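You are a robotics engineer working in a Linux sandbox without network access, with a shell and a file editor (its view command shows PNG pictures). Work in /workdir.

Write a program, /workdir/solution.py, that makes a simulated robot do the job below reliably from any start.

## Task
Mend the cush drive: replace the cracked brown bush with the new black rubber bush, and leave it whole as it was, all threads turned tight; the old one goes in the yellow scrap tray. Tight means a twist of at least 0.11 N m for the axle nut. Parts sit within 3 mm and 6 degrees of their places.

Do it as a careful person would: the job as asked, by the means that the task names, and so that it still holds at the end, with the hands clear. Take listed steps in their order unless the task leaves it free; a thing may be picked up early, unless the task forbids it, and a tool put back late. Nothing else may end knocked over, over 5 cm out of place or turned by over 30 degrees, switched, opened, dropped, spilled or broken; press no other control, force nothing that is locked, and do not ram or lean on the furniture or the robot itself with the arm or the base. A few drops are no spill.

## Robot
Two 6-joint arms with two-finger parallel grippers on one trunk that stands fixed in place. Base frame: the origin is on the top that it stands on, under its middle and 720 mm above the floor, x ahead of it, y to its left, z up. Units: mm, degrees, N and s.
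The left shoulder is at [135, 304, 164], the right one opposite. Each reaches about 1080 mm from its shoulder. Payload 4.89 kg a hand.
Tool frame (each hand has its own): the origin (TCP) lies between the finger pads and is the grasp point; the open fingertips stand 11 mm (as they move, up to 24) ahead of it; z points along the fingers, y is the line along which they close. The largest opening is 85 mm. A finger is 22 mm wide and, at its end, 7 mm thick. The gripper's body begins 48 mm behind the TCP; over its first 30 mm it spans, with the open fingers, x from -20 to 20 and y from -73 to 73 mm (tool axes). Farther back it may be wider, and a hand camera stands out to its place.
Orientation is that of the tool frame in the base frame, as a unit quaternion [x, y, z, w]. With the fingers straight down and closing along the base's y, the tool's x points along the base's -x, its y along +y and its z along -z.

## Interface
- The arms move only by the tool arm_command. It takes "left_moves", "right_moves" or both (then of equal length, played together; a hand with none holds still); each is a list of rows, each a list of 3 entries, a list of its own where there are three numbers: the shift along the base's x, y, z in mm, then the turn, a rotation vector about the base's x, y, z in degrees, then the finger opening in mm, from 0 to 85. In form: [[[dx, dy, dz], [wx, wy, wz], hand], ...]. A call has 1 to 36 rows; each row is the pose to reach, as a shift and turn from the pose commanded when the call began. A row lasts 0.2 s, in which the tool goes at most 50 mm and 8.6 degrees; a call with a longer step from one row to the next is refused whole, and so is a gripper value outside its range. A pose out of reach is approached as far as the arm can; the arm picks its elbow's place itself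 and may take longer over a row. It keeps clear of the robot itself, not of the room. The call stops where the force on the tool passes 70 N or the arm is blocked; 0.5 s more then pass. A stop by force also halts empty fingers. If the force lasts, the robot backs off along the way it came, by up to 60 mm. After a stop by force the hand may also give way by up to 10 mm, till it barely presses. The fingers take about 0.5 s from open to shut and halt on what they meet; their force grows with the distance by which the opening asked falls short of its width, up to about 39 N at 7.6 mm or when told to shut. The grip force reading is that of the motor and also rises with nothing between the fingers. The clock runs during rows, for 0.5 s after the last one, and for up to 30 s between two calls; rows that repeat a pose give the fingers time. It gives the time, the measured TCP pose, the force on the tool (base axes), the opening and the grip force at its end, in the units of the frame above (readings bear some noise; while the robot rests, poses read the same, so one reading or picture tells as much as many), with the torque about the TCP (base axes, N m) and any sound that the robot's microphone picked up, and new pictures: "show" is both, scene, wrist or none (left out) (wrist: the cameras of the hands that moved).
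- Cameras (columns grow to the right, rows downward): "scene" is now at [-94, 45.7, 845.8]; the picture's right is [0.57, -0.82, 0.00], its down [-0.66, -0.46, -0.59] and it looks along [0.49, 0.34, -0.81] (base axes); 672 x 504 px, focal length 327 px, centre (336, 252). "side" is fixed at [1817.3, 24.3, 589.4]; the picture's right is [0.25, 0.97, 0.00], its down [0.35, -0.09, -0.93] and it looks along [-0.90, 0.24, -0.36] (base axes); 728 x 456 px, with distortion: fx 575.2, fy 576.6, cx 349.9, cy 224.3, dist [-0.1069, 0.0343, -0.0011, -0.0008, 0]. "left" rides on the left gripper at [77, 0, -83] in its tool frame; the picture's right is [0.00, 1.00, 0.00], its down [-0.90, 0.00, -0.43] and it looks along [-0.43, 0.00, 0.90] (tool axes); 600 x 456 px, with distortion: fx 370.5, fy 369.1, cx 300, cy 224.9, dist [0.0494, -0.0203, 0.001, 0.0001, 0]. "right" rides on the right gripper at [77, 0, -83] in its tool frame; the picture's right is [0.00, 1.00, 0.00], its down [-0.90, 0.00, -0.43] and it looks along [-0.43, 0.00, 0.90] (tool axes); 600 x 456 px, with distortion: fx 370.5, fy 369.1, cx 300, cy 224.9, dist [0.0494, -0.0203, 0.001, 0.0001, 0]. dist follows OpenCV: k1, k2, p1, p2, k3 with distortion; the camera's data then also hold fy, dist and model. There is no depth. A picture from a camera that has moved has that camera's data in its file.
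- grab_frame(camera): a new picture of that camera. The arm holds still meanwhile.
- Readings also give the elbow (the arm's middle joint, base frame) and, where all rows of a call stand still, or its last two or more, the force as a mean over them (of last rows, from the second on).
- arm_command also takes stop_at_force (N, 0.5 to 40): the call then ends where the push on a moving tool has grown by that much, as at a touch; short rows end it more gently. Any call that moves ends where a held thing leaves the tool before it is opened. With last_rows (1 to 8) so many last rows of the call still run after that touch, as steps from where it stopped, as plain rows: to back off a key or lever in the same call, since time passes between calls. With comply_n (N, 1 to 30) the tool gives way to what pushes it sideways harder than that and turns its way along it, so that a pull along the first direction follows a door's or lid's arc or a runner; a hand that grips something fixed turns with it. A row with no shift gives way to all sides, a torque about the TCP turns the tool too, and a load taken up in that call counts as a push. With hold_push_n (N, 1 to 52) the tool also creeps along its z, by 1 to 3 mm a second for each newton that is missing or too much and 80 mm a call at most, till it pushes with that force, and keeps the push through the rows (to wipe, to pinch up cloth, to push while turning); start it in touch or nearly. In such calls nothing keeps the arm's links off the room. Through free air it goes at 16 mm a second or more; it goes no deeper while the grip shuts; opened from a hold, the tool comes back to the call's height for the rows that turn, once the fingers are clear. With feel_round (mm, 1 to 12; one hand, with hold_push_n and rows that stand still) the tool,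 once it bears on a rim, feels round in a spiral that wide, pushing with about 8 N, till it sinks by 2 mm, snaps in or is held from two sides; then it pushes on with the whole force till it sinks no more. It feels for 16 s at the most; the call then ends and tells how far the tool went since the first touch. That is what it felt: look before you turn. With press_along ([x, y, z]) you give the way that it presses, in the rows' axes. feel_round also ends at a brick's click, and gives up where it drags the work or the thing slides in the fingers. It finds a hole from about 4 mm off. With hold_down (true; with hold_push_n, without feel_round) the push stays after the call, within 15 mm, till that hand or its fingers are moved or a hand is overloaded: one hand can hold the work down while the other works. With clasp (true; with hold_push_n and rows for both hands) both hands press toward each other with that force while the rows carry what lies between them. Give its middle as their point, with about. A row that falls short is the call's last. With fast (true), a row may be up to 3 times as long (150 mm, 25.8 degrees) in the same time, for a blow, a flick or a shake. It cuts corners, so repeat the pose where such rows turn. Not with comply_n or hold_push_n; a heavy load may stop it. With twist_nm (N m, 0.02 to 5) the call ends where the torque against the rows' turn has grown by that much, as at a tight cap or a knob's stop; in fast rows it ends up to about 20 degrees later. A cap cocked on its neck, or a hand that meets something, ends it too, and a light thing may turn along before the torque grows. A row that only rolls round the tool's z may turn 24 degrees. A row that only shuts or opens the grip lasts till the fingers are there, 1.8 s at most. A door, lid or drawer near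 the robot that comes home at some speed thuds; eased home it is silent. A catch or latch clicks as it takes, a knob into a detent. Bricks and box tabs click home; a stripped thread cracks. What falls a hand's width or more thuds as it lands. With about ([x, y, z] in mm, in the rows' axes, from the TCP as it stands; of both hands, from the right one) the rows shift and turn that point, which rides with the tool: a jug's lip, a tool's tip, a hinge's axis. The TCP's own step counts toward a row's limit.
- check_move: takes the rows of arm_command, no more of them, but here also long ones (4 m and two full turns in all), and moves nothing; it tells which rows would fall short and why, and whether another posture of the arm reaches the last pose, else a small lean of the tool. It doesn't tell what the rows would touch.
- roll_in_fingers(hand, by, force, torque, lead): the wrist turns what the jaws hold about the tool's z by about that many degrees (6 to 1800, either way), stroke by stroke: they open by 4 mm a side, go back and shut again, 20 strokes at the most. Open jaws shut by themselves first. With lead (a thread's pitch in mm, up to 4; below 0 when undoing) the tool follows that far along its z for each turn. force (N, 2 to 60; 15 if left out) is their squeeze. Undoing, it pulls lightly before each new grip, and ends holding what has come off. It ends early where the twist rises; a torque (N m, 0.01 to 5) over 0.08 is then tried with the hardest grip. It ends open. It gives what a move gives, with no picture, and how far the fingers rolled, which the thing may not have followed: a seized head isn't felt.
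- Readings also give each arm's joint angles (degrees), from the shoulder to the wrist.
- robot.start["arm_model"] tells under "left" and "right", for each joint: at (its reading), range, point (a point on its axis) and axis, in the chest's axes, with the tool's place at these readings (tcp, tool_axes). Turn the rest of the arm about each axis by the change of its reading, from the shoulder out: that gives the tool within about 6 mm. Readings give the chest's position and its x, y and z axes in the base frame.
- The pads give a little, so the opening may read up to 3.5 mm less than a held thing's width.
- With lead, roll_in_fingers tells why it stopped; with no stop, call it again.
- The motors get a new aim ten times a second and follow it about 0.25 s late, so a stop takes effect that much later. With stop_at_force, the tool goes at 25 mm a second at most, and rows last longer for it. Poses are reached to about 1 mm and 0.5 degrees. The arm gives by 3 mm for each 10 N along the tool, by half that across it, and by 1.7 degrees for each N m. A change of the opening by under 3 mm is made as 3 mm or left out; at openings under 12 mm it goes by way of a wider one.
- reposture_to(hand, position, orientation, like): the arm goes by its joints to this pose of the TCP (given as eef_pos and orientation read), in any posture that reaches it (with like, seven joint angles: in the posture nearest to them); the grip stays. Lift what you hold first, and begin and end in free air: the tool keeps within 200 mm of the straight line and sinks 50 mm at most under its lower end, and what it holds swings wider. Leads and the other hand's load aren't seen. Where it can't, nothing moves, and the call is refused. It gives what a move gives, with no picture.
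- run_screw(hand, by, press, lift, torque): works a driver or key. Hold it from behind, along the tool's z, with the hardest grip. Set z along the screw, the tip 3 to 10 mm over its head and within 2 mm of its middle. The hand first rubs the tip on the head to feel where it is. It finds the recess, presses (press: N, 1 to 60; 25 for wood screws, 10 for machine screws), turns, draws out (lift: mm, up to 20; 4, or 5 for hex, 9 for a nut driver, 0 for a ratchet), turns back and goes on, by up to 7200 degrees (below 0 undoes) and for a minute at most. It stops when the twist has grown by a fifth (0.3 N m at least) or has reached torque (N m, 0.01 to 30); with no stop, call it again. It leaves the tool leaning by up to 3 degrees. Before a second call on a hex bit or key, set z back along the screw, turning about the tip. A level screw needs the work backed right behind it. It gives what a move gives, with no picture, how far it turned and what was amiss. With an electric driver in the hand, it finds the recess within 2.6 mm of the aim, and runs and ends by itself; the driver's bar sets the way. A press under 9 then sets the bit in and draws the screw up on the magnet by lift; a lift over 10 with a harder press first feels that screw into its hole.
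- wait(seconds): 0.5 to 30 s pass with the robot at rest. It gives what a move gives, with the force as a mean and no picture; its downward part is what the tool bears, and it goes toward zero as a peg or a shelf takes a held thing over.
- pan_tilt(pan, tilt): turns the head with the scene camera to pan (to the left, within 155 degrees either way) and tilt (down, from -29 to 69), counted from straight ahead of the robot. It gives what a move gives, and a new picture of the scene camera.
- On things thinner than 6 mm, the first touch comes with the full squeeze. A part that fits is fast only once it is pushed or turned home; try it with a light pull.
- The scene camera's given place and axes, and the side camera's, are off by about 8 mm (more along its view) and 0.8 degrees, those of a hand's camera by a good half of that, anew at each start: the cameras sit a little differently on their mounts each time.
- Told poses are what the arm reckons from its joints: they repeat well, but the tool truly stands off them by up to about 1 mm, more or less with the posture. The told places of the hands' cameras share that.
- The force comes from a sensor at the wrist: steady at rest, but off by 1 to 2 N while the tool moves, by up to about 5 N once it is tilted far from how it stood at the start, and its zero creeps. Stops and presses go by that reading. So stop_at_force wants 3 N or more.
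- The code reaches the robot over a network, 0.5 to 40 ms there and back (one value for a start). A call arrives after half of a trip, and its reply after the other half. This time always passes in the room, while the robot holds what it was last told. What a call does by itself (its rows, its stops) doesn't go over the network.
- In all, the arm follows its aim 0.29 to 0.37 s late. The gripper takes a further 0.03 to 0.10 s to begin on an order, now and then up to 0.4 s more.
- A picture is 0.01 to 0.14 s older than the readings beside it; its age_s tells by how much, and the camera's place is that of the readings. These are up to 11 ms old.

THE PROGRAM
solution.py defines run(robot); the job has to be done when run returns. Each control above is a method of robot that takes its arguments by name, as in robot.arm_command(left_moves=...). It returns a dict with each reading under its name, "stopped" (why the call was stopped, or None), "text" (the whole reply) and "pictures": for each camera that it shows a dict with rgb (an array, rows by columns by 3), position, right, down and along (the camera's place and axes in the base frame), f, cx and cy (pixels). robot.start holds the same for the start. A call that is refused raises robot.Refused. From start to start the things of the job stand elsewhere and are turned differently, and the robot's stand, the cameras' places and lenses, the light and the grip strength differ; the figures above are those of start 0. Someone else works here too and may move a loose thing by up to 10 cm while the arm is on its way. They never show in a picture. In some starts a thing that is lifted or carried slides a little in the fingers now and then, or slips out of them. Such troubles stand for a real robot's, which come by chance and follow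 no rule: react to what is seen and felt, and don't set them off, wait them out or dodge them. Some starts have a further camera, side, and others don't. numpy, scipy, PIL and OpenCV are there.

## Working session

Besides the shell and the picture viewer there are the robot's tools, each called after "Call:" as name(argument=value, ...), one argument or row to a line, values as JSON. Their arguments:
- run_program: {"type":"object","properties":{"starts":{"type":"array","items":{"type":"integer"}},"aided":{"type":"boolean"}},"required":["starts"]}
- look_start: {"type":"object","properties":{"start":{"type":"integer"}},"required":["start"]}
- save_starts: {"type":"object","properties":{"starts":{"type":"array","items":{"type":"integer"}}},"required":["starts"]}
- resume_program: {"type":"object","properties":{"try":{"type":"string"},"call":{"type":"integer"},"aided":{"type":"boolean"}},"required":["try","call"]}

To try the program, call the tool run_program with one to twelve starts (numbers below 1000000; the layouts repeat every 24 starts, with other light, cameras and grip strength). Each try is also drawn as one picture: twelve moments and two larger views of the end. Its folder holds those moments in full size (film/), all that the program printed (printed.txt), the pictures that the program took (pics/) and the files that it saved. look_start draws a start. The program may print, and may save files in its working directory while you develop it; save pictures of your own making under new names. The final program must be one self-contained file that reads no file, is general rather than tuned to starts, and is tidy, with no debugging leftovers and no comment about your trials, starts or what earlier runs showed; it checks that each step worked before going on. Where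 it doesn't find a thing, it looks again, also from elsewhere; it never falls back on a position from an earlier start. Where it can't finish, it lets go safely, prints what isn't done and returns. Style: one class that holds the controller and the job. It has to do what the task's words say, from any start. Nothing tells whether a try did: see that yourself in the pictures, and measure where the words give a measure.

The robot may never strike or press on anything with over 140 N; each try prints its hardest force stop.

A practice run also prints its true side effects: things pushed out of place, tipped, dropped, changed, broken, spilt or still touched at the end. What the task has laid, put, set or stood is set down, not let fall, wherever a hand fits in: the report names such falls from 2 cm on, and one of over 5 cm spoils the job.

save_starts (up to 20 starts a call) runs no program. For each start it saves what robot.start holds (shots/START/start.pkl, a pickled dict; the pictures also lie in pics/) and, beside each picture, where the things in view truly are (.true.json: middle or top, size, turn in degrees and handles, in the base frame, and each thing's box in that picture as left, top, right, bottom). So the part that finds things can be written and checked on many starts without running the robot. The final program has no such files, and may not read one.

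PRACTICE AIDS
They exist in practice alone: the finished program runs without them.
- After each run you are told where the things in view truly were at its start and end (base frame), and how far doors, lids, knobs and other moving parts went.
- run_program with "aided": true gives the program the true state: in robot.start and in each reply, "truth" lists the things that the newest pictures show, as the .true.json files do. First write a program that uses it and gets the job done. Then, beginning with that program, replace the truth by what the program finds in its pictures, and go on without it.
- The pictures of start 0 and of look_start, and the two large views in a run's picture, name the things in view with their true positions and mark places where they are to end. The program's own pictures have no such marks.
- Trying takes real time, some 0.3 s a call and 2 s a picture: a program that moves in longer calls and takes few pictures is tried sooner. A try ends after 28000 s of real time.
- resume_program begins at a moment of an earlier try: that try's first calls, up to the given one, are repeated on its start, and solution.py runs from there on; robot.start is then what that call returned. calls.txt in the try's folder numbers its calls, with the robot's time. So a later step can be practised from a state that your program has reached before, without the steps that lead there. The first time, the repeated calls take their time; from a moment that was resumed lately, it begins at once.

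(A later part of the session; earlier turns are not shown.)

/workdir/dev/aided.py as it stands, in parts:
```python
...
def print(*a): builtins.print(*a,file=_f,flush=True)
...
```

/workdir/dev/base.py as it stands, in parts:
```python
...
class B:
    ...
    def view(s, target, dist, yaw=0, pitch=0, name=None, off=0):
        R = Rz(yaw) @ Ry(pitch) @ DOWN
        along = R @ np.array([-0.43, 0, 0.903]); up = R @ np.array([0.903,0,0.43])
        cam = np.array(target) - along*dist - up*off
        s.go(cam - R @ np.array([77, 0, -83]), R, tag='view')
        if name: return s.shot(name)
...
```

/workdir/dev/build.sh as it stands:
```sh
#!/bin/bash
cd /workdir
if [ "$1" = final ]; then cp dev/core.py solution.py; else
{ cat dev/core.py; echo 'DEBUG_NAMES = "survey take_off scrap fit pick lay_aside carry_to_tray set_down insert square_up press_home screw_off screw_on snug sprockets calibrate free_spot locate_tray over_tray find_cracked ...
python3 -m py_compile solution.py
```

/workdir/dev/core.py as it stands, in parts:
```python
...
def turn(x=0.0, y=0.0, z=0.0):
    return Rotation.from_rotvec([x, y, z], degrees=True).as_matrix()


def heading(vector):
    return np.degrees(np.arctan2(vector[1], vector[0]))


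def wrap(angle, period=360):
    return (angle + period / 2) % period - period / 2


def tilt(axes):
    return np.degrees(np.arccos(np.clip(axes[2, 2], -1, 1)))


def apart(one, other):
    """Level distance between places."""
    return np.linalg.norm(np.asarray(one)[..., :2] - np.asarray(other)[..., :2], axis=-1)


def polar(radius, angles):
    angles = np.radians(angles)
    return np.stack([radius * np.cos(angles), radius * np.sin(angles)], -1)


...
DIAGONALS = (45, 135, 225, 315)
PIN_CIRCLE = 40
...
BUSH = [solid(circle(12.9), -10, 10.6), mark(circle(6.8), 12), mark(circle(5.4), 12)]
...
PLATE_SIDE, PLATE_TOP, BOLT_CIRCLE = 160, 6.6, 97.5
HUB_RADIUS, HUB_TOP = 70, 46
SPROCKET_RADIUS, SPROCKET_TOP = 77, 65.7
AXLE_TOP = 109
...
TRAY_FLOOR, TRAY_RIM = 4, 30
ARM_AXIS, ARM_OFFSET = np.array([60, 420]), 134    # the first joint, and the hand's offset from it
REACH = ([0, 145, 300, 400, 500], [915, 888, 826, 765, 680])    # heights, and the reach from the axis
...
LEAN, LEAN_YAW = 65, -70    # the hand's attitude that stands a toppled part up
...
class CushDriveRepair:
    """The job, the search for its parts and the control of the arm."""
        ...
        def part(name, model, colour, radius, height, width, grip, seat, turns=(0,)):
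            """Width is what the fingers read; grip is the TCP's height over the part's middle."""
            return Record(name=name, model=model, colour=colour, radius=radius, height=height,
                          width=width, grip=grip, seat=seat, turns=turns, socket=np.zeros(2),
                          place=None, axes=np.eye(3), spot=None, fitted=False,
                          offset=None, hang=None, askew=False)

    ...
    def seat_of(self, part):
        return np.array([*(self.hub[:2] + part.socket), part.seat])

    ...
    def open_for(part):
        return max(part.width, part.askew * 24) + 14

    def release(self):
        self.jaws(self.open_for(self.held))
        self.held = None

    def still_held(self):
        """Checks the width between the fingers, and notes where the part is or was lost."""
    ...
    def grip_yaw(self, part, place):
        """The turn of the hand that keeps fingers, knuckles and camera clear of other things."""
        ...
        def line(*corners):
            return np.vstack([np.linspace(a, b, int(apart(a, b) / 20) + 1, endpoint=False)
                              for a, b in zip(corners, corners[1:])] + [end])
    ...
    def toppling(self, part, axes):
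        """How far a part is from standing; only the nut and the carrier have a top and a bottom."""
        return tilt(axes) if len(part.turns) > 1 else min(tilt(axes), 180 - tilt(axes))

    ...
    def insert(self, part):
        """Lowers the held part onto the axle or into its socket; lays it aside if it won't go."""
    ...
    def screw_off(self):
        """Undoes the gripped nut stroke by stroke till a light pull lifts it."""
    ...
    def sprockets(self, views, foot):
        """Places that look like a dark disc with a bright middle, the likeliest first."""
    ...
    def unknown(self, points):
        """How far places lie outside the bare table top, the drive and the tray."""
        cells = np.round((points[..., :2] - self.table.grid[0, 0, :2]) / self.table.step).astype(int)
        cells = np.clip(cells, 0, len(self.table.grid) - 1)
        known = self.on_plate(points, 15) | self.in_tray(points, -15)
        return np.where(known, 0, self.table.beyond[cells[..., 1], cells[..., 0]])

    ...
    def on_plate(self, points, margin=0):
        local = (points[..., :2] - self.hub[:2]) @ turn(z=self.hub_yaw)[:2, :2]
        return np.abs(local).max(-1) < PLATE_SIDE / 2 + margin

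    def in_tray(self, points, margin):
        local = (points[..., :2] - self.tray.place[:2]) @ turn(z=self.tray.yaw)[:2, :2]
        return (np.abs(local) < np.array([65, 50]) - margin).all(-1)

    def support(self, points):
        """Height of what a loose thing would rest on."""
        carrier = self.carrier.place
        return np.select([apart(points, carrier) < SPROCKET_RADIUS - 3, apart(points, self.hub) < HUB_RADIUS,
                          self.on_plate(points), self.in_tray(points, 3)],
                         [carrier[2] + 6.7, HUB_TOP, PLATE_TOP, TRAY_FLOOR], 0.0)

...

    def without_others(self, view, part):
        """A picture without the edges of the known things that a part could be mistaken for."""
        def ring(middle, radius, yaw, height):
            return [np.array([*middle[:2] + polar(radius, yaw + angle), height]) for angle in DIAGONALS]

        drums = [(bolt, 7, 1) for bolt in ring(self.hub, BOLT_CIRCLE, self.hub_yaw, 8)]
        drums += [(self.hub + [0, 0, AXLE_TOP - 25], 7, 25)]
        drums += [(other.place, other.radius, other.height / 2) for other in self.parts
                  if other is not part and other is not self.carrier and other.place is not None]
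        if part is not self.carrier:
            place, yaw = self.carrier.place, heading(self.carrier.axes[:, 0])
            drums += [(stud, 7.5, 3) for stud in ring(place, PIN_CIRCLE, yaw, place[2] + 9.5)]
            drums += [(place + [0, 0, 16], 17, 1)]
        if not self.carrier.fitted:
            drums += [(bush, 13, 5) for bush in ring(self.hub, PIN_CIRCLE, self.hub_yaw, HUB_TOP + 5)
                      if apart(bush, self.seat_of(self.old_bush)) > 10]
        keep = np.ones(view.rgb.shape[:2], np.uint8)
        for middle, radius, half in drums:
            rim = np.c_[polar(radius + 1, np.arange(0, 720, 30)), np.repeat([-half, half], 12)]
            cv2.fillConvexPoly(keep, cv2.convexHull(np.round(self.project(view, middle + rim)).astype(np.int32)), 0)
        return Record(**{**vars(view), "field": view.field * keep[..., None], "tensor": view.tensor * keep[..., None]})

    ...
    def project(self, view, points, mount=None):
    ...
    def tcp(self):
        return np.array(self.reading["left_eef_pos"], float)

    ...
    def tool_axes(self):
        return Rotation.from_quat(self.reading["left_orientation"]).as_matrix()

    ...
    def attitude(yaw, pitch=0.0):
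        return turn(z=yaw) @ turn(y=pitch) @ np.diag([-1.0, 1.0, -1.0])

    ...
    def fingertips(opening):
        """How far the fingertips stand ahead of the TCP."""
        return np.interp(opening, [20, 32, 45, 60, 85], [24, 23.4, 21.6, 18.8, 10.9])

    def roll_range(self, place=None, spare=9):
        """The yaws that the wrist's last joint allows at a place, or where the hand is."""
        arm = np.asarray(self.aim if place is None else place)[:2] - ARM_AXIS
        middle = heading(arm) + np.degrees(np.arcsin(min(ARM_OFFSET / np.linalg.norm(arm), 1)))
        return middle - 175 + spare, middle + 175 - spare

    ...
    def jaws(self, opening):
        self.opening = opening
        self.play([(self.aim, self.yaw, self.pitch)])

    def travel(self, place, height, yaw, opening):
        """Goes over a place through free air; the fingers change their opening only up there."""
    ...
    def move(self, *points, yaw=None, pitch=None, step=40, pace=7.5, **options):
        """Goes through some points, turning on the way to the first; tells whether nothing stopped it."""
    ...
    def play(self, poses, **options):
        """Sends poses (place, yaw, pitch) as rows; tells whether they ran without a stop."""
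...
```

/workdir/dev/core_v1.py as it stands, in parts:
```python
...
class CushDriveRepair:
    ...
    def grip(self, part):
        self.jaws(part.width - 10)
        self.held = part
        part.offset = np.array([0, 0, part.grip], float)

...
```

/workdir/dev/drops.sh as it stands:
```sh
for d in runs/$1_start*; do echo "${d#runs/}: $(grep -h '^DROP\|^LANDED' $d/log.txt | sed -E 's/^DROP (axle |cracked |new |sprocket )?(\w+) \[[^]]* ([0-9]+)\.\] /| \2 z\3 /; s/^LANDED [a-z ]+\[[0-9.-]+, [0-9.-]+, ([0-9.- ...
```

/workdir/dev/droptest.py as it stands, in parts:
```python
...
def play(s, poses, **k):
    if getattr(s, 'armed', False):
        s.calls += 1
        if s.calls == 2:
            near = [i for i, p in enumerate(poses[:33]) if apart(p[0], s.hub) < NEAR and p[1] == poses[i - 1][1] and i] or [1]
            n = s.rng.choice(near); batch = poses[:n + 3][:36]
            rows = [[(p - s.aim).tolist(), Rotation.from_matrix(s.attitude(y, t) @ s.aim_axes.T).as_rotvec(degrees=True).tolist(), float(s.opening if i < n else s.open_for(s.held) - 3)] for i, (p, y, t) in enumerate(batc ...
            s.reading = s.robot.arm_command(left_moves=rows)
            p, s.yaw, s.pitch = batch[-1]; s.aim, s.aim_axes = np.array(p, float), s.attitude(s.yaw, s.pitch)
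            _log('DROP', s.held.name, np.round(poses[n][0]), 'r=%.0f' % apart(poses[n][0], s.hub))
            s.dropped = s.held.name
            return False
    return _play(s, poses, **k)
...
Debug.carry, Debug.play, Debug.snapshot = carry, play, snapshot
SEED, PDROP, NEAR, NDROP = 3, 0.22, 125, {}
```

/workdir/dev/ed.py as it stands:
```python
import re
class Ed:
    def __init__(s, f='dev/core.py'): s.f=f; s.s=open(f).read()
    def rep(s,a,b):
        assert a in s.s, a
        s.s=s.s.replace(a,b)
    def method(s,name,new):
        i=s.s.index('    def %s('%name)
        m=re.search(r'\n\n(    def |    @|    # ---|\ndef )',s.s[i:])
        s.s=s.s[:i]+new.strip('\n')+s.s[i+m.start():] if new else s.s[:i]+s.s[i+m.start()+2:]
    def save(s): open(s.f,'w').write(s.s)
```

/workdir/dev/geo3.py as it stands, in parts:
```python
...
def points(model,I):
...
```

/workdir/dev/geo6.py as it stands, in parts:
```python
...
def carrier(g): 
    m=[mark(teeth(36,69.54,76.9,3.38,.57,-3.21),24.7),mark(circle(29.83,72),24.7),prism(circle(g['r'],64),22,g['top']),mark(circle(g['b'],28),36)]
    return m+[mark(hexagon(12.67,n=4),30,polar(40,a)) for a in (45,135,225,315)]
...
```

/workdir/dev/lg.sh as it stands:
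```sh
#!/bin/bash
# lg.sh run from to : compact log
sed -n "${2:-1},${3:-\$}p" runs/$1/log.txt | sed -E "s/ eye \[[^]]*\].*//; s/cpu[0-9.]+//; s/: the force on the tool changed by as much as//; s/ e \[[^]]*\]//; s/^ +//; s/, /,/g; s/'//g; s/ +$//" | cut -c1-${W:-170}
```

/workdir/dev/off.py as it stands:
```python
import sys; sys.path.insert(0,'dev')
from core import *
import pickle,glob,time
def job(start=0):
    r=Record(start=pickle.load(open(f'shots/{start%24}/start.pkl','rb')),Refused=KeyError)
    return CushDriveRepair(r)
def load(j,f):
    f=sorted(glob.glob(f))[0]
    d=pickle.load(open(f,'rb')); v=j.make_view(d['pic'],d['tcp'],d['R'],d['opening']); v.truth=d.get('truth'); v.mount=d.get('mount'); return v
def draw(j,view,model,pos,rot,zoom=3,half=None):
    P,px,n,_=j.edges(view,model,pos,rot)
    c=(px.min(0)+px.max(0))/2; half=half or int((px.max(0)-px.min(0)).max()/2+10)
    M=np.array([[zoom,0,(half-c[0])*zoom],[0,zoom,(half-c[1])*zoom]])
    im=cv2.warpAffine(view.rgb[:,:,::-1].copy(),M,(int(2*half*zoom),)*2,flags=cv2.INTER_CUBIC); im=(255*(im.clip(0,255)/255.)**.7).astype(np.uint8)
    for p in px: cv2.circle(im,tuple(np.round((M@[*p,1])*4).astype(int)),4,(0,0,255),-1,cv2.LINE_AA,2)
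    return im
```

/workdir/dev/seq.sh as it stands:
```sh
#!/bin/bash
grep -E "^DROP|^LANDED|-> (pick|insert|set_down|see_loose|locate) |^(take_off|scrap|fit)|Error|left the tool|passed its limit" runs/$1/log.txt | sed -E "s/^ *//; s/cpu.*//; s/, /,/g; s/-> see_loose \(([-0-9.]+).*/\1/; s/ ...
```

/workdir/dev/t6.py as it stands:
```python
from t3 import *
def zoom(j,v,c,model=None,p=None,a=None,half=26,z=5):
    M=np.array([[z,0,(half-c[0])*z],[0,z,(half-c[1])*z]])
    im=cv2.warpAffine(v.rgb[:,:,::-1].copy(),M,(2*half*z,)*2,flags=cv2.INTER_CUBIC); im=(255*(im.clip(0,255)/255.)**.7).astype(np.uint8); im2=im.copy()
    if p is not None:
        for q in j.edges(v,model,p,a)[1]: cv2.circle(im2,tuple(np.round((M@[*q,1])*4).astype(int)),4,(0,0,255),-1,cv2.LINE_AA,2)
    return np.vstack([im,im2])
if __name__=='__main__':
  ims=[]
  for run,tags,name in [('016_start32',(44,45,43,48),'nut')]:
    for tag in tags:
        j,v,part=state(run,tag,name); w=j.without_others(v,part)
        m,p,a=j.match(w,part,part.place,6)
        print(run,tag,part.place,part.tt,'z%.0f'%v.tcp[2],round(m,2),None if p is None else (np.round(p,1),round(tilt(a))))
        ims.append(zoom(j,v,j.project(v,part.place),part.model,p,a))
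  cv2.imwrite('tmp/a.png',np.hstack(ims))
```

```bash
cd /workdir; cp dev/core.py dev/core_v2b.py; cat > tmp/edit1.py <<'EOF'
import sys; sys.path.insert(0,'dev')
from ed import Ed
e=Ed()
e.rep('min(part.radius, 45) * lean + rise','min(part.radius, PIN_CIRCLE) * lean + rise')
e.rep('self.blocked, self.close_views, self.gripped_at = [], [], []','self.blocked, self.close_views, self.grips = [], [], []')
e.rep('''SURVEY = 400          # height of the TCP for pictures of the table
''','''SURVEY = 400          # height of the TCP for pictures of the table
SWEEP = 250           # how far to either side of the first joint the hand searches
''')
e.method('pick','''
    def pick(self, part):
        """Grips a part where it was last seen and draws it off its seat."""
        part.askew = tilt(part.axes) > 1
        target, yaw, pitch = self.grip_pose(part)
        above = target - 35 * self.attitude(yaw, pitch)[:, 2]
        self.travel(above, max(above[2], AXLE_TOP + 30 if apart(above, self.hub) < 100 else 0), yaw, self.open_for(part))
        if apart(self.tcp, above) > 25:
            raise RuntimeError(f"the {part.name} is out of reach")
        self.grips.append(Record(place=part.place, yaw=yaw))
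        if pitch:
            self.move(self.aim, pitch=pitch)
            self.move(above, step=8, stop_at_force=8)
        if not self.move(target, step=4, stop_at_force=8) and self.tcp[2] > target[2] + 4:
            return False
        self.held = part
        part.offset = np.array([0, 0, (part.place - self.aim) @ self.aim_axes[:, 2]])
        part.hang = self.tool_axes.T @ part.axes
        self.jaws(0 if part.askew else part.width - 10)
        if not self.still_held():
            return False
        if part.fitted and part is self.nut:
            self.screw_off()
        elif part.fitted and part.model is BUSH:
            self.move(self.aim + [0, 0, 21], step=3)
        elif not self.move(self.aim + [0, 0, 8], step=2, stop_at_force=25):
            self.release()
            return False
        part.fitted = False
        return self.still_held()

    def grip_pose(self, part):
        """The TCP's place and the hand's yaw and pitch for taking a part; a leaning carrier is taken along its axis."""
        target, axis = part.place + [0, 0, part.grip], part.axes[:, 2]
        if part.fitted:
            return target, self.seat_yaw(part), 0.0
        if part.askew and part is self.carrier:
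            return part.place + (part.grip + 3.5) * axis, wrap(heading(axis), 180), np.copysign(tilt(part.axes), axis[0])
        if part.askew:
            target[2] = max(part.place[2] - 6, self.support(part.place) + 1.5) + self.fingertips(part.width)
        return target, self.grip_yaw(part, part.place), 0.0

    def grips_at(self, place):
        """The yaws with which the hand has gone for something at a place."""
        return np.array([grip.yaw for grip in self.grips if np.linalg.norm(grip.place - place) < 10])
''')
e.method('seat_yaw','''
    def seat_yaw(self, part):
        """How the hand is turned at a part's seat."""
        if part is self.nut:
            low = self.roll_range(self.hub)[0]
            return low + (heading(part.axes[:, 0]) + 30 - low) % 60
        if part.model is BUSH:
            return wrap(heading(part.socket), 180)
        if part is self.carrier and self.held:
            return wrap(self.yaw + self.hub_yaw - heading(part.axes[:, 0]))
        return wrap(self.hub_yaw, 90)
''')
e.rep('heading(part.axes[:, 0]) + np.arange(0, 360, 90)','heading(part.axes[:, 0]) + np.array([0, 90, -90])')
e.rep('''            ((-13, 0, 13), half + 10, 24), ((-15, 15), half + 24, -5),''','''            ((-13, 0, 13), half + 2, 24), ((-13, 0, 13), half + 10, 24), ((-15, 15), half + 24, -5),
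           ''')
e.rep('''        barred = yaws != np.clip(yaws, *self.roll_range(place))
        return yaws[np.argmin(np.add(clashes, dislikes) + 0.01 * np.abs(yaws) + 1e6 * barred)]''',
'''        tried = (np.abs(wrap(yaws[:, None] - self.grips_at(place), 180)) < 20).sum(1) * (not self.held)
        barred = yaws != np.clip(yaws, *self.roll_range(place))
        return yaws[np.argmin(np.add(clashes, dislikes) + 8 * tried + 0.01 * np.abs(yaws) + 1e6 * barred)]''')
e.rep('''        arrived = self.move(way[0], pitch=0, step=10) and self.play([(*pose, 0) for pose in poses])''',
'''        arrived = (self.move(way[0], step=10) and (not self.pitch or self.move(way[0], pitch=0))
                   and self.play([(*pose, 0) for pose in poses]))''')
e.rep('''            leaned = turn(y=LEAN) @ turn(z=-self.yaw) @ part.axes
            rights = self.toppling(part, leaned) < self.toppling(part, part.axes) - 25''',
'''            level, leaned = [self.toppling(part, self.attitude(0, pitch) @ part.hang) for pitch in (0, LEAN)]
            rights = leaned < level - 25''')
e.rep('''        return line(start, *self.hub[:2] + polar(115, bearings), end)''',
'''        radii = np.interp(np.abs(wrap(bearings - self.hub_yaw, 90)), [10, 45], [112, 136])
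        return line(start, *self.hub[:2] + polar(radii, bearings), end)''')
e.rep('''            peaks = (merit > 0.1) & (merit == cv2.dilate(merit, np.ones((31, 31))))
''','''            peaks = (merit > 0.1) & (merit == cv2.dilate(merit, np.ones((31, 31)))) & self.searchable(grid)
''')
e.rep('''    @staticmethod
    def distinct(''','''    @staticmethod
    def searchable(points):
        """Where the hand can go to look without swinging the forearm wide."""
        return (np.abs(points[..., 1] - ARM_AXIS[1]) < SWEEP) & (np.abs(apart(points, ARM_AXIS) - 570) < 340)

    @staticmethod
    def distinct(''')
e.rep('''            return self.sprockets([view], 25)
''','''            return [place for place in self.sprockets([view], 25) if self.unknown(place) < 85]
''')
e.rep('(apart(cells, ARM_AXIS) < REACH[1][0])','self.searchable(cells)')
e.rep('''        return merit - 0.06 * sum(apart(place, other) < 10 for other in self.gripped_at), place, axes''',
'''        if part is self.carrier:
            axes = axes @ turn(z=90 * np.round((heading(part.axes[:, 0]) - heading(axes[:, 0])) / 90))
        return merit - 0.06 * len(self.grips_at(place)), place, axes''')
e.save()
EOF
python3 tmp/edit1.py && python3 -m py_compile dev/core.py && diff dev/core_v2b.py dev/core.py | wc -l; cat dev/t10.py | head -60; cat dev/t3.py | head -50
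```

```text
108
from t6 import *
ims=[]
for run,tags in [('019_start55',(17,18)),('019_start55',(21,22)),('019_start53',(30,31)),('019_start51',(19,20))]:
    if run=='019_start51':
        fs=sorted(glob.glob(f'runs/{run}/*_see_loose_carrier.pkl')); tags=(int(fs[0].split('/')[-1][:2]),)*2; tags=(tags[0],tags[0]+1)
    j,v,part=state(run,tags[0],'carrier'); v2=load(j,f'runs/{run}/{tags[1]:02d}_*'); vs=[j.without_others(x,part) for x in (v,v2)]
    t=time.time(); m,p,a=j.match(vs[0],part,v.tcp,15)
    if p is None: print(run,'none'); continue
    m2,p2,a2=j.match_both(vs,part,p)
    print(run,tags,part.place,part.tt,round(m,2),np.round(p,1),round(tilt(a)),'|',round(m2,2),np.round(p2,1),round(tilt(a2)),round(heading(a2[:,2])),'%.1fs'%(time.time()-t))
    ims.append(zoom(j,v,j.project(v,p2),part.model,p2,a2,half=150,z=1))
cv2.imwrite('tmp/a.png',np.hstack(ims))
from off import *
import re,sys
def state(run,tag,part_name):
    log=open(f'runs/{run}/log.txt').read()
    j=job(int(run.split('start')[1])); m=re.search(r'calibrate True \(\[([\d.]+), ([\d.]+), 0.0\],([-\d.]+)\)',log)
    ds=[pickle.load(open(f,'rb')) for f in sorted(glob.glob(f'runs/{run}/0*.pkl'))]
    if int(run.split('start')[1])>23:
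        j.lens_place=np.median([(np.array(d['pic']['position'])-d['tcp'])@d['R'] for d in ds],0)
        j.lens_axes=np.median([np.array([d['pic'][k] for k in ('right','down','along')])@d['R'] for d in ds],0)
    j.hub=np.array([float(m[1]),float(m[2]),0]); j.hub_yaw=float(m[3])
    v=load(j,f'runs/{run}/{tag:02d}_*'); j.mount=v.mount
    vs=[load(j,f'runs/{run}/0{i}_*') for i in (1,2)]
    for p in j.stack: p.place,p.axes,p.fitted=j.seat_of(p),np.eye(3),True
    j.map_table(vs); j.locate_tray(vs)
    seen={}
    for i in range(1,tag+1):
        for t in pickle.load(open(glob.glob(f'runs/{run}/{i:02d}_*')[0],'rb'))['truth'] or []:
            if 'centre' in t and not('black' in t['name'] and t['centre'][2]==44): seen[t['name']]=t
    names={'axle nut':j.nut,'thick axle washer':j.washer,'wheel spacer':j.spacer,'sprocket carrier':j.carrier,'cracked brown bush':j.old_bush,'black rubber bush':j.new_bush}
    j.old_bush.socket=j.new_bush.socket=np.array([28.3,-28.3])
    for n,p in names.items():
        if n in seen: p.place=np.array(seen[n]['centre']); p.tt=seen[n]['tilt']; p.fitted=apart(p.place,j.hub)<2
    part=getattr(j,part_name); part.hang=np.eye(3)
    return j,v,part
if __name__=='__main__':
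  for run,tags,name in [('015_start14',(30,),'nut'),('015_start15',(9,10,14),'nut'),('015_start16',(9,10),'nut'),('015_start8',(25,),'old_bush'),('015_start17',(22,),'old_bush'),('015_start21',(10,),'nut'),('015_start20',(25,),'old_bush'),('015_start21',(29,),'new_bush')]:
    for tag in tags:
        j,v,part=state(run,tag,name); v=j.without_others(v,part); t=time.time(); out=[]
        d=j.distinct; j.distinct=lambda f,sp:(out.extend(sorted(f,key=lambda e:-e[0])),d(f,sp))[1]
        c=j.candidates(v,part)
        print(run,tag,name,'true',part.place,part.tt,'z%.0f'%v.tcp[2],[(np.round(p).astype(int).tolist(),round(float(max(m for m,q in out if q is p)),2)) for p in c],'%.0fs'%(time.time()-t))
```

```bash
cd /workdir; diff dev/core_v2.py dev/core_v2b.py; cat > tmp/edit2.py <<'EOF'
import sys; sys.path.insert(0,'dev')
from ed import Ed
e=Ed()
e.method('relief','''
    def drums(self, but):
        """The known small things other than one part: middle, radius and half height of each."""
        def ring(middle, radius, yaw, height):
            return [np.array([*middle[:2] + polar(radius, yaw + angle), height]) for angle in DIAGONALS]

        drums = [(bolt, 7, 1) for bolt in ring(self.hub, BOLT_CIRCLE, self.hub_yaw, 8)]
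        drums += [(self.hub + [0, 0, AXLE_TOP - 25], 7, 25)]
        drums += [(other.place, other.radius, other.height / 2) for other in self.parts
                  if other is not but and other is not self.carrier and other.place is not None]
        if but is not self.carrier:
            place, yaw = self.carrier.place, heading(self.carrier.axes[:, 0])
            drums += [(stud, 7.5, 3) for stud in ring(place, PIN_CIRCLE, yaw, place[2] + 9.5)]
            drums += [(place + [0, 0, 16], 17, 1)]
        if not self.carrier.fitted:
            drums += [(bush, 13, 5) for bush in ring(self.hub, PIN_CIRCLE, self.hub_yaw, HUB_TOP + 5)
                      if apart(bush, self.seat_of(self.old_bush)) > 10]
        return drums

    def relief(self, points, but, slope=1.8):
        """Height of the obstacles at some places; unknown ground is taken to rise steeply."""
        drums = self.drums(but) + [(self.hub, HUB_RADIUS, HUB_TOP), (self.hub, 20, AXLE_TOP + 8)]
        if but is not self.carrier:
            drums += [(self.carrier.place, SPROCKET_RADIUS, 6.7)]
        heights = [(apart(points, middle) < radius + 5) * (middle[2] + half) for middle, radius, half in drums]
        return np.max(heights + [slope * self.unknown(points), self.on_plate(points) * 13,
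                                 (self.in_tray(points, -6) & ~self.in_tray(points, 8)) * TRAY_RIM], 0)
''')
e.method('without_others','''
    def without_others(self, view, part):
        """A picture without the edges of the known things that a part could be mistaken for."""
        keep = np.ones(view.rgb.shape[:2], np.uint8)
        for middle, radius, half in self.drums(part):
            rim = np.c_[polar(radius + 1, np.arange(0, 720, 30)), np.repeat([-half, half], 12)]
            cv2.fillConvexPoly(keep, cv2.convexHull(np.round(self.project(view, middle + rim)).astype(np.int32)), 0)
        return Record(**{**vars(view), "field": view.field * keep[..., None], "tensor": view.tensor * keep[..., None]})
''')
e.save()
EOF
python3 tmp/edit2.py && python3 -m py_compile dev/core.py; grep -n "ring(\|SPROCKET_TOP" dev/core.py
```

```text
824,826c824,830
<         if part is self.carrier:
<             return [turn(z=heading(part.axes[:, 0]) + yaw) for yaw in part.turns]
<         stances = [turn(z=yaw) for yaw in part.turns]
---
>         spins, slants = part.turns, [(35, 45, 0), (65, 30, 0), (90, 20, 0)]
>         if part is self.nut:
>             slants = [(27, 45, 0), (27, 45, 30), (110, 15, 0), (180, 90, 0)]
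>         elif part is self.carrier:
>             spins = heading(part.axes[:, 0]) + spins
>             slants = [(slant, step, spin) for slant, step in ((15, 45), (30, 30)) for spin in np.arange(0, 90, 7.5)]
>         stances = [turn(z=spin) for spin in spins]
828,830d831
<             slants = [(35, 45, 0), (65, 30, 0), (90, 20, 0)]
<             if part is self.nut:
<                 slants = [(27, 45, 0), (27, 45, 30), (110, 15, 0), (180, 90, 0)]
88:SPROCKET_RADIUS, SPROCKET_TOP = 77, 65.7
550:            grid = self.grid(view.tcp, 500, step, foot or SPROCKET_TOP)
661:        def ring(middle, radius, yaw, height):
664:        drums = [(bolt, 7, 1) for bolt in ring(self.hub, BOLT_CIRCLE, self.hub_yaw, 8)]
670:            drums += [(stud, 7.5, 3) for stud in ring(place, PIN_CIRCLE, yaw, place[2] + 9.5)]
673:            drums += [(bush, 13, 5) for bush in ring(self.hub, PIN_CIRCLE, self.hub_yaw, HUB_TOP + 5)
```

```bash
cd /workdir; python3 - <<'EOF'
s=open('dev/droptest.py').read()
s=s.replace("        if s.calls == 2:\n","        if s.calls >= 2 and len(poses) > 3 and apart(poses[0][0], poses[-1][0]) > 30:\n            s.armed = False\n")
s=s.replace("SEED, PDROP, NEAR, NDROP = 3, 0.22, 125, {}","SEED, PDROP, NEAR, NDROP = 3, 0.22, 125, {}")
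open('dev/droptest.py','w').write(s)
EOF
dev/build.sh dbg dev/droptest.py; cd dev; timeout 300 python3 t10.py
```

```text
Traceback (most recent call last):
  File "/workdir/dev/t10.py", line 6, in <module>
    j,v,part=state(run,tags[0],'carrier'); v2=load(j,f'runs/{run}/{tags[1]:02d}_*'); vs=[j.without_others(x,part) for x in (v,v2)]
             ~~~~~^^^^^^^^^^^^^^^^^^^^^^^
  File "/workdir/dev/t3.py", line 4, in state
    log=open(f'runs/{run}/log.txt').read()
        ~~~~^^^^^^^^^^^^^^^^^^^^^^^
FileNotFoundError: [Errno 2] No such file or directory: 'runs/019_start55/log.txt'
```

```bash
cd /workdir; timeout 500 python3 dev/t10.py
```

```text
019_start55 (17, 18) [618. 342.  35.] 30 0.46 [617.9 342.2  35.6] 31 | 0.62 [618.1 342.1  35.7] 30 -176 5.7s
019_start55 (21, 22) [618. 342.  35.] 30 0.6 [617.8 342.5  35.6] 30 | 0.63 [618.2 342.3  35.7] 30 -176 5.6s
019_start53 (30, 31) [587. 404.  29.] 17 0.71 [587.6 404.7  27.7] 17 | 0.79 [587.2 404.8  28.6] 16 172 5.7s
019_start51 none
```

Call:
run_program(
  starts=[58,59,60,63,64,65,66,67],
  aided=true,
)

```text
start 58: the program ran to its end; ended at 267 s after 144 calls; force stops 0; side effects: none; picture: runs/021_start58/film.png
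truly, at the start (base frame, mm): sprocket carrier middle [700.0, 375.0, 59.0], turned 0.0 degrees; wheel spacer middle [700.0, 375.0, 83.0], turned 0.0 degrees; thick axle washer middle [700.0, 375.0, 93.0], turned 0.0 degrees; black rubber bush middle [728.0, 403.0, 44.0], turned 0.0 degrees; black rubber bush middle [672.0, 347.0, 44.0], turned 0.0 degrees; black rubber bush middle [481.0, 336.0, 12.0], turned -45.0 degrees; axle nut middle [700.0, 375.0, 102.0], turned 0.0 degrees; cracked brown bush middle [728.0, 347.0, 44.0], turned 0.0 degrees; scrap top [920.0, 375.0, 4.0], turned 0.0 degrees; leaflet middle [678.0, 663.0, 133.0], turned 7.0 degrees
truly, at the end (base frame, mm): sprocket carrier middle [476.0, 438.0, 18.0], turned 162.0 degrees; wheel spacer middle [565.0, 375.0, 6.0], turned 0.0 degrees; thick axle washer middle [557.0, 306.0, 4.0], turned 0.0 degrees; black rubber bush middle [728.0, 403.0, 44.0], turned 0.0 degrees; black rubber bush middle [672.0, 403.0, 44.0], turned 0.0 degrees; black rubber bush middle [672.0, 347.0, 44.0], turned 0.0 degrees; black rubber bush middle [481.0, 336.0, 12.0], turned -45.0 degrees; axle nut middle [513.0, 393.0, 6.0], turned 91.0 degrees; cracked brown bush middle [728.0, 347.0, 44.0], turned 0.0 degrees; scrap top [920.0, 375.0, 4.0], turned 0.0 degrees; leaflet middle [678.0, 663.0, 133.0], turned 7.0 degrees; yellow scrap tray middle [920.0, 375.0, 15.0], turned 0.0 degrees
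Stopped: the sprocket carrier isn't found. Not done: take off the sprocket carrier; put the cracked bush in the tray; fit the new bush; fit the sprocket carrier; fit the spacer; fit the washer; fit the axle nut.

start 59: the program ran to its end; ended at 804 s after 391 calls; force stops 0; side effects: cd nut on the floor; picture: runs/021_start59/film.png
truly, at the start (base frame, mm): sprocket carrier middle [700.0, 375.0, 59.0], turned 0.0 degrees; wheel spacer middle [700.0, 375.0, 83.0], turned 0.0 degrees; thick axle washer middle [700.0, 375.0, 93.0], turned 0.0 degrees; black rubber bush middle [513.0, 382.0, 12.0], turned 97.0 degrees; axle nut middle [700.0, 375.0, 102.0], turned 0.0 degrees; scrap top [920.0, 375.0, 4.0], turned 0.0 degrees
truly, at the end (base frame, mm): sprocket carrier middle [700.0, 375.0, 59.0], turned 0.0 degrees; wheel spacer middle [700.0, 375.0, 83.0], turned 102.0 degrees; thick axle washer middle [700.0, 375.0, 93.0], turned -3.0 degrees; black rubber bush middle [728.0, 347.0, 44.0], turned 52.0 degrees; axle nut middle [1417.0, -823.0, -714.0], turned 175.0 degrees; cracked brown bush middle [923.0, 374.0, 16.0], turned 45.0 degrees; scrap top [920.0, 375.0, 4.0], turned 0.0 degrees; leaflet middle [804.0, 626.0, 133.0], turned -13.0 degrees; yellow scrap tray middle [920.0, 375.0, 15.0], turned 0.0 degrees
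Stopped: the axle nut isn't found. Not done: fit the axle nut.

start 60: the program ran to its end; ended at 513 s after 257 calls; force stops 0; side effects: none; picture: runs/021_start60/film.png
truly, at the start (base frame, mm): sprocket carrier middle [700.0, 375.0, 59.0], turned 0.0 degrees; wheel spacer middle [700.0, 375.0, 83.0], turned 0.0 degrees; thick axle washer middle [700.0, 375.0, 93.0], turned 0.0 degrees; black rubber bush middle [672.0, 347.0, 44.0], turned 0.0 degrees; black rubber bush middle [388.0, 364.0, 12.0], turned 117.0 degrees; axle nut middle [700.0, 375.0, 102.0], turned 0.0 degrees; scrap top [920.0, 375.0, 4.0], turned 0.0 degrees; leaflet middle [678.0, 694.0, 133.0], turned 20.0 degrees
truly, at the end (base frame, mm): sprocket carrier middle [668.0, 378.0, 84.0], turned 31.0 degrees; wheel spacer middle [403.0, 294.0, 6.0], turned 0.0 degrees; thick axle washer middle [838.0, 267.0, 4.0], turned 0.0 degrees; black rubber bush middle [728.0, 403.0, 44.0], turned 0.0 degrees; black rubber bush middle [672.0, 403.0, 44.0], turned 0.0 degrees; black rubber bush middle [672.0, 347.0, 44.0], turned 0.0 degrees; black rubber bush middle [728.0, 347.0, 44.0], turned 73.0 degrees; axle nut middle [582.0, 259.0, 6.0], turned 164.0 degrees; cracked brown bush middle [925.0, 374.0, 16.0], turned 45.0 degrees; scrap top [920.0, 375.0, 4.0], turned 0.0 degrees; yellow scrap tray middle [920.0, 375.0, 15.0], turned 0.0 degrees; leaflet middle [678.0, 694.0, 133.0], turned 20.0 degrees
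Stopped: the sprocket carrier isn't found. Not done: fit the sprocket carrier; fit the spacer; fit the washer; fit the axle nut.

start 63: the program ran to its end; ended at 360 s after 189 calls; force stops 0; side effects: none; picture: runs/021_start63/film.png
truly, at the start (base frame, mm): sprocket carrier middle [700.0, 375.0, 59.0], turned 0.0 degrees; wheel spacer middle [700.0, 375.0, 83.0], turned 0.0 degrees; thick axle washer middle [700.0, 375.0, 93.0], turned 0.0 degrees; black rubber bush middle [672.0, 347.0, 44.0], turned 0.0 degrees; black rubber bush middle [658.0, 276.0, 12.0], turned 20.0 degrees; axle nut middle [700.0, 375.0, 102.0], turned 0.0 degrees; scrap top [920.0, 375.0, 4.0], turned 0.0 degrees; leaflet middle [602.0, 646.0, 133.0], turned -4.0 degrees
truly, at the end (base frame, mm): sprocket carrier middle [519.0, 376.0, 18.0], turned 9.0 degrees; wheel spacer middle [409.0, 303.0, 6.0], turned -1.0 degrees; thick axle washer middle [574.0, 255.0, 4.0], turned 0.0 degrees; black rubber bush middle [728.0, 403.0, 44.0], turned 0.0 degrees; black rubber bush middle [672.0, 403.0, 44.0], turned 0.0 degrees; black rubber bush middle [672.0, 347.0, 44.0], turned 0.0 degrees; black rubber bush middle [818.0, 315.0, 12.0], turned -171.0 degrees; axle nut middle [388.0, 393.0, 6.0], turned 90.0 degrees; cracked brown bush middle [925.0, 375.0, 16.0], turned 45.0 degrees; scrap top [920.0, 375.0, 4.0], turned 0.0 degrees; yellow scrap tray middle [920.0, 375.0, 15.0], turned 0.0 degrees
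Stopped: row 10 steps farther than a row can; nothing moved. Not done: fit the new bush; fit the sprocket carrier; fit the spacer; fit the washer; fit the axle nut.

start 64: the program ran to its end; ended at 822 s after 430 calls; force stops 0; side effects: none; picture: runs/021_start64/film.png
truly, at the start (base frame, mm): sprocket carrier middle [700.0, 375.0, 59.0], turned 0.0 degrees; wheel spacer middle [700.0, 375.0, 83.0], turned 0.0 degrees; thick axle washer middle [700.0, 375.0, 93.0], turned 0.0 degrees; black rubber bush middle [691.0, 245.0, 12.0], turned -28.0 degrees; axle nut middle [700.0, 375.0, 102.0], turned 0.0 degrees; scrap top [920.0, 375.0, 4.0], turned 0.0 degrees; leaflet middle [617.0, 664.0, 133.0], turned 9.0 degrees
truly, at the end (base frame, mm): sprocket carrier middle [700.0, 375.0, 59.0], turned 0.0 degrees; wheel spacer middle [700.0, 375.0, 83.0], turned -15.0 degrees; thick axle washer middle [700.0, 375.0, 93.0], turned -173.0 degrees; black rubber bush middle [728.0, 347.0, 44.0], turned -73.0 degrees; axle nut middle [700.0, 375.0, 102.0], turned -96.0 degrees; cracked brown bush middle [923.0, 376.0, 16.0], turned 45.0 degrees; scrap top [920.0, 375.0, 4.0], turned 0.0 degrees; leaflet middle [617.0, 664.0, 133.0], turned 9.0 degrees; yellow scrap tray middle [920.0, 375.0, 15.0], turned 0.0 degrees
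The cush drive is mended and the axle nut is tight.

start 65: the program ran to its end; ended at 630 s after 325 calls; force stops 0; side effects: none; picture: runs/021_start65/film.png
truly, at the start (base frame, mm): sprocket carrier middle [700.0, 375.0, 59.0], turned 0.0 degrees; wheel spacer middle [700.0, 375.0, 83.0], turned 0.0 degrees; thick axle washer middle [700.0, 375.0, 93.0], turned 0.0 degrees; black rubber bush middle [486.0, 443.0, 12.0], turned -47.0 degrees; axle nut middle [700.0, 375.0, 102.0], turned 0.0 degrees; cracked brown bush middle [728.0, 347.0, 44.0], turned 0.0 degrees; scrap top [920.0, 375.0, 4.0], turned 0.0 degrees; leaflet middle [636.0, 625.0, 133.0], turned -13.0 degrees
truly, at the end (base frame, mm): sprocket carrier middle [700.0, 375.0, 59.0], turned 0.0 degrees; wheel spacer middle [700.0, 375.0, 83.0], turned 0.0 degrees; thick axle washer middle [700.0, 375.0, 93.0], turned 0.0 degrees; black rubber bush middle [728.0, 347.0, 44.0], turned -91.0 degrees; axle nut middle [700.0, 375.0, 102.0], turned -94.0 degrees; cracked brown bush middle [924.0, 374.0, 16.0], turned 39.0 degrees; scrap top [920.0, 375.0, 4.0], turned 0.0 degrees; leaflet middle [636.0, 625.0, 133.0], turned -13.0 degrees; yellow scrap tray middle [920.0, 375.0, 15.0], turned 0.0 degrees
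The cush drive is mended and the axle nut is tight.

start 66: the program ran to its end; ended at 570 s after 281 calls; force stops 0; side effects: none; picture: runs/021_start66/film.png
truly, at the start (base frame, mm): sprocket carrier middle [700.0, 375.0, 59.0], turned 0.0 degrees; wheel spacer middle [700.0, 375.0, 83.0], turned 0.0 degrees; thick axle washer middle [700.0, 375.0, 93.0], turned 0.0 degrees; black rubber bush middle [728.0, 403.0, 44.0], turned 0.0 degrees; black rubber bush middle [591.0, 318.0, 12.0], turned -76.0 degrees; axle nut middle [700.0, 375.0, 102.0], turned 0.0 degrees; cracked brown bush middle [728.0, 347.0, 44.0], turned 0.0 degrees; scrap top [920.0, 375.0, 4.0], turned 0.0 degrees
truly, at the end (base frame, mm): sprocket carrier middle [700.0, 375.0, 59.0], turned 0.0 degrees; wheel spacer middle [700.0, 375.0, 83.0], turned 0.0 degrees; thick axle washer middle [700.0, 375.0, 93.0], turned 0.0 degrees; black rubber bush middle [728.0, 403.0, 44.0], turned 0.0 degrees; black rubber bush middle [728.0, 347.0, 44.0], turned -121.0 degrees; axle nut middle [700.0, 375.0, 102.0], turned -91.0 degrees; cracked brown bush middle [923.0, 375.0, 16.0], turned -15.0 degrees; scrap top [920.0, 375.0, 4.0], turned 0.0 degrees; yellow scrap tray middle [920.0, 375.0, 15.0], turned 0.0 degrees; leaflet middle [807.0, 724.0, 133.0], turned 8.0 degrees
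The cush drive is mended and the axle nut is tight.

start 67: the program ran to its end; ended at 665 s after 335 calls; force stops 0; side effects: none; picture: runs/021_start67/film.png
truly, at the start (base frame, mm): sprocket carrier middle [700.0, 375.0, 59.0], turned 0.0 degrees; wheel spacer middle [700.0, 375.0, 83.0], turned 0.0 degrees; thick axle washer middle [700.0, 375.0, 93.0], turned 0.0 degrees; black rubber bush middle [482.0, 412.0, 12.0], turned -142.0 degrees; axle nut middle [700.0, 375.0, 102.0], turned 0.0 degrees; cracked brown bush middle [728.0, 347.0, 44.0], turned 0.0 degrees; scrap top [920.0, 375.0, 4.0], turned 0.0 degrees; leaflet middle [593.0, 706.0, 133.0], turned 5.0 degrees
truly, at the end (base frame, mm): sprocket carrier middle [700.0, 375.0, 59.0], turned -90.0 degrees; wheel spacer middle [700.0, 375.0, 83.0], turned 0.0 degrees; thick axle washer middle [700.0, 375.0, 93.0], turned 0.0 degrees; black rubber bush middle [728.0, 347.0, 44.0], turned 173.0 degrees; axle nut middle [700.0, 375.0, 102.0], turned 26.0 degrees; cracked brown bush middle [925.0, 373.0, 16.0], turned 48.0 degrees; scrap top [920.0, 375.0, 4.0], turned 0.0 degrees; yellow scrap tray middle [920.0, 375.0, 15.0], turned 0.0 degrees; leaflet middle [593.0, 706.0, 133.0], turned 5.0 degrees
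The cush drive is mended and the axle nut is tight.
```

```bash
cd /workdir; dev/drops.sh 021; for n in 58 59 60 63 64 65 66 67; do echo "== $n"; dev/seq.sh 021_start$n | cut -c1-600; done
```

```text
021_start58: | carrier z168 r=38 → z18 r=233 t179 
021_start59: | carrier z168 r=0 → z40 r=78 t34 | carrier z147 r=136 → z25 r=132 t11 
021_start60: | nut z148 r=37 → z10 r=162 t110 | carrier z155 r=92 → z35 r=88 t26 | carrier z167 r=0 → z84 r=32 t49 
021_start63: | carrier z167 r=73 → z40 r=92 t35 | bush z88 r=114 → z13 r=139 t90 
021_start64: | washer z141 r=40 → z70 r=51 t180 | spacer z108 r=80 → z72 r=55 t0 | carrier z168 r=55 → z35 r=87 t27 | carrier z167 r=73 → z28 r=107 t22 
021_start65: | carrier z167 r=77 → z40 r=90 t34 | carrier z167 r=0 → z37 r=104 t30 
021_start66: | bush z89 r=112 → z12 r=116 t0 
021_start67: | nut z98 r=119 → z6 r=104 t0 | carrier z167 r=79 → z28 r=113 t21 
== 58
take_off carrier: @699,374,59t0T P DROP <476,438,18t179> 0.00 0.00 0.00 
== 59
fit carrier: 0.91 @417,302,18t0F P DROP I! <625,351,40t34> 0.00 0.69 @625,350,37t34F P DROP <594,295,25t11> 0.00 0.72 @593,295,25t11F P S 0.84 @418,302,18t0F P I
== 60
take_off nut: @700,374,102t0T P DROP <539,362,10t110> 0.00 0.29 0.00 0.00 0.50 @539,361,9t108F P S 0.85 @581,258,6t0F
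take_off carrier: @700,374,59t0T P DROP <613,364,35t26> 0.00 0.58 @613,364,33t26F P S 0.89 @516,363,18t0F
fit carrier: 0.90 @516,362,18t0F P DROP I! <668,378,84t49> 0.00 0.00 0.00 0.00 
== 63
take_off carrier: @700,375,59t0T P DROP <610,356,40t35> 0.00 0.80 @610,357,37t34F P S 0.91 @519,376,18t0F
fit bush: 0.74 @658,277,12t0F P DROP I! <641,250,13t90> 0.00 0.73 @640,251,14t83F P S 
== 64
take_off washer: @700,375,92t0T P DROP <650,368,70t180> 0.91 @650,368,69t0F P S 0.97 @381,374,3t0F
take_off spacer: @700,375,83t0T P DROP <646,363,72t0> 0.00 0.74 @646,362,71t0F P S 0.89 @409,303,6t0F
take_off carrier: @700,375,59t0T P DROP <613,380,35t27> 0.70 @613,380,33t26F P S 0.90 @517,375,18t0F
fit carrier: 0.90 @516,374,18t0F P DROP I! <594,358,28t22> 0.00 0.81 @593,357,31t21F P! 0.75 @595,350,31t22F SLIP P! 0.76 @597,342,31t22F P! 0.75 @598,339,31t22F P! 0.63 @604,321,32t24F P! 0.47 0.48 0.49 0.46 @612,304,31t21F P S 0.85 @515,374,18t0F P I
== 65
take_off washer: @700,374,92t0T P SLIP @700,374,92t0T P S 0.97 @388,275,3t0F
take_off carrier: @700,374,59t0T P DROP <631,317,40t34> 0.00 0.42 0.53 @632,317,36t33F P S 0.89 @516,326,18t0F
fit carrier: 0.91 @515,326,18t0F P DROP I! <602,340,37t30> 0.00 0.68 @602,339,35t29F P S 0.83 @514,327,18t0F P I
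== 66
scrap : @728,347,44t0T P DROP <812,347,12t0> 0.00 0.74 @811,347,12t0F P S 0.71 @923,375,16t0F
== 67
take_off nut: @699,375,102t0T P DROP <604,336,6t0> 0.00 0.88 @603,335,6t0F P S 0.83 @388,320,6t0F
take_off carrier: @699,375,59t0T P DROP <713,263,28t21> 0.00 0.65 @712,262,30t20F P! 0.60 @729,263,32t24F P! 0.79 @732,263,30t20F P! 0.71 @744,264,28t17F P S 0.93 @516,302,18t0F
```

```bash
cd /workdir; tail -22 runs/021_start63/log.txt | cut -c1-220 | sed -E 's/ eye \[[^]]*\].*//'; echo; n=$(grep -n "^fit (axle nut" runs/021_start59/log.txt | cut -d: -f1); dev/lg.sh 021_start59 $n $((n+45)) | grep -v "^match\|^-> match\|^candidates"
```

```text
  pick (new bush)
    . 331.1 [641.1, 251.1, 66.6] y33.6 e [ 0.2 -0.3 -0.4] F [-0.7, -0.1, -0.3] Tz 0.02 o 40.0   
    . 333.6 [641.1, 251.0, 32.3] y33.6 e [ 0.2 -0.4  0.3] F [0.0, -0.5, 0.0] Tz 0.02 o 40.0 {'stop_at_force': 8}  
    . 334.6 [641.1, 250.9, 32.3] y33.6 e [ 0.2 -0.5  0.3] F [0.5, -0.7, 0.3] Tz 0.02 o 25.6   
    . 336.1 [640.9, 251.2, 40.0] y33.6 e [-0.  -0.2  0. ] F [-0.2, -0.3, -1.1] Tz 0.0 o 25.6 {'stop_at_force': 25}  
  -> pick True  cpu0.0
  lay_aside (new bush)
    free_spot (new bush)
    -> free_spot [823.3, 306.8]  cpu0.0
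    free_spot (new bush)
    -> free_spot [823.3, 306.8]  cpu2.6
    . 340.3 [640.9, 251.0, 80.2] y33.6 e [-0.  -0.4  0.2] F [0.1, -0.6, -1.5] Tz -0.01 o 25.6   
    . 344.4 [823.3, 306.8, 79.9] y-70.0 e [-0.  -0.  -0.1] F [0.6, -0.4, -0.5] Tz 0.01 o 25.6   
    . 347.2 [821.8, 307.4, 80.0] y-70.0 e [-1.5  0.6  0. ] F [-2.7, 0.5, -3.5] Tz -0.28 o 25.6   
    set_down (new bush,0)
      . 352.7 [822.2, 307.3, 26.2] y-70.0 e [-1.1  0.5  0. ] F [-3.2, 1.1, -2.5] Tz -0.32 o 25.6 {'stop_at_force': 4} row 25 : the force on the tool changed by as much as  
      . 353.7 [822.1, 307.3, 26.1] y-70.0 e [-1.2  0.5 -0.1] F [-3.2, 1.3, -2.7] Tz -0.29 o 40.0   
    -> set_down True  cpu0.0
  locate (new bush)
    see_loose (new bush,[816.9, 322.0, 12.0])
      . 355.4 [820.4, 308.0, 108.9] y-70.3 e [0. 0. 0.] F [-1.9, 0.3, -2.9] Tz -0.21 o 40.0   
. 360.1 [818.2, 308.9, 300.2] y-70.3 e [ 0.1 -0.1  0.2] F [0.0, -0.6, -0.4] Tz -0.01 o 85.2   

fit (axle nut)
locate (axle nut)
see_loose (axle nut,[573.4,257.3,6.0])
. 561.5 [573.2,257.2,144.4] y0.0 F [-0.7,0.0,-0.2] Tz 0.01 o 85.1
PIC v60
-> see_loose (0.00,None,None)
. 563.3 [572.7,257.4,249.8] y0.0 F [-0.3,0.4,-0.6] Tz -0.01 o 85.1
. 564.3 [572.9,257.4,249.7] y0.0 F [-0.2,0.5,-0.7] Tz 0.0 o 85.1
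PIC v61
-> candidates ([694.0,302.6,16.5],[655.2,430.3,75.6],[706.2,481.5,9.9])
see_loose (axle nut,[694.0,302.6,16.5])
. 577.9 [694.4,302.4,175.8] y85.3 F [0.3,0.4,0.1] Tz -0.01 o 85.1
PIC v62
. 581.0 [695.0,301.2,175.7] y15.3 F [0.0,0.7,-0.1] Tz 0.0 o 85.1
PIC v63
-> see_loose (0.00,[699.1,303.8,0.9],yaw-91.0 tilt104)
see_loose (axle nut,[655.2,430.3,75.6])
. 584.5 [655.5,430.6,175.7] y-51.3 F [0.1,-0.2,-0.3] Tz -0.01 o 85.1
PIC v64
-> see_loose (0.00,None,None)
see_loose (axle nut,[706.2,481.5,9.9])
. 586.7 [706.9,481.7,144.6] y-93.4 F [-0.1,0.7,-0.2] Tz -0.01 o 85.1
PIC v65
-> see_loose (0.00,None,None)
. 588.5 [706.6,481.1,250.5] y-93.4 F [-0.3,0.5,-0.7] Tz -0.02 o 85.1
. 596.5 [573.8,257.2,249.9] y150.0 F [0.2,0.6,-0.2] Tz -0.01 o 85.1
PIC v66
-> candidates ([623.0,369.9,9.9],[342.0,236.2,9.9])
see_loose (axle nut,[623.0,369.9,9.9])
. 612.2 [623.2,369.9,145.3] y3.4 F [0.0,0.5,-0.2] Tz 0.0 o 85.1
PIC v67
-> see_loose (0.00,None,None)
```

```bash
cd /workdir; tail -4 runs/021_start63/calls.txt | cut -c1-1500; ls runs/021_start63 | head -30
```

```text
185 353.7 s arm_command
186 355.4 s arm_command
187 356.6 s arm_command
188 360.1 s arm_command
01_survey.pkl
02_survey.pkl
03_calibrate.pkl
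04_calibrate.pkl
05_calibrate.pkl
06_calibrate.pkl
07_see_loose_bush.pkl
08_see_fitted_nut.pkl
09_see_loose_nut.pkl
10_see_fitted_washer.pkl
11_see_loose_washer.pkl
12_see_fitted_spacer.pkl
13_see_loose_spacer.pkl
14_see_fitted_carrier.pkl
15_see_loose_carrier.pkl
16_match.pkl
17_see_loose_carrier.pkl
18_match.pkl
19_see_loose_carrier.pkl
20_find_cracked_bush.pkl
21_see_fitted_bush.pkl
22_carry_to_tray_bush.pkl
23_see_loose_bush.pkl
24_locate_tray.pkl
25_see_loose_bush.pkl
26_see_loose_bush.pkl
27_match.pkl
28_see_loose_bush.pkl
29_match.pkl
calls.txt
```

```bash
cd /workdir; cat dev/core.py > solution.py; cat >> solution.py <<'EOF'

def run(robot):
    print(robot.start['text'][:900])
    j = CushDriveRepair.__new__(CushDriveRepair)
    j.robot, j.reading = robot, robot.start
    j.aim, j.aim_axes, j.opening = j.tcp, j.tool_axes, 40
    j.yaw, j.pitch = heading(j.tool_axes[:, 1]) - 90, 65
    real = robot.arm_command
    class R:
        def arm_command(s, left_moves):
            v = np.array([r[1] for r in left_moves]); p = np.array([r[0] for r in left_moves])
            print(np.round(np.linalg.norm(np.diff(v, axis=0), axis=1), 1))
            print(np.round([np.degrees((Rotation.from_rotvec(b, degrees=True) * Rotation.from_rotvec(a, degrees=True).inv()).magnitude()) for a, b in zip(v, v[1:])], 1))
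            print(np.round(np.linalg.norm(np.diff(p, axis=0), axis=1), 1))
            return real(left_moves=left_moves)
    j.robot = R()
    try:
        j.move([816.9, 322, 145], yaw=155.6, pitch=0)
    except robot.Refused as e:
        print('refused', e)
EOF
```

```text
(no output)
```

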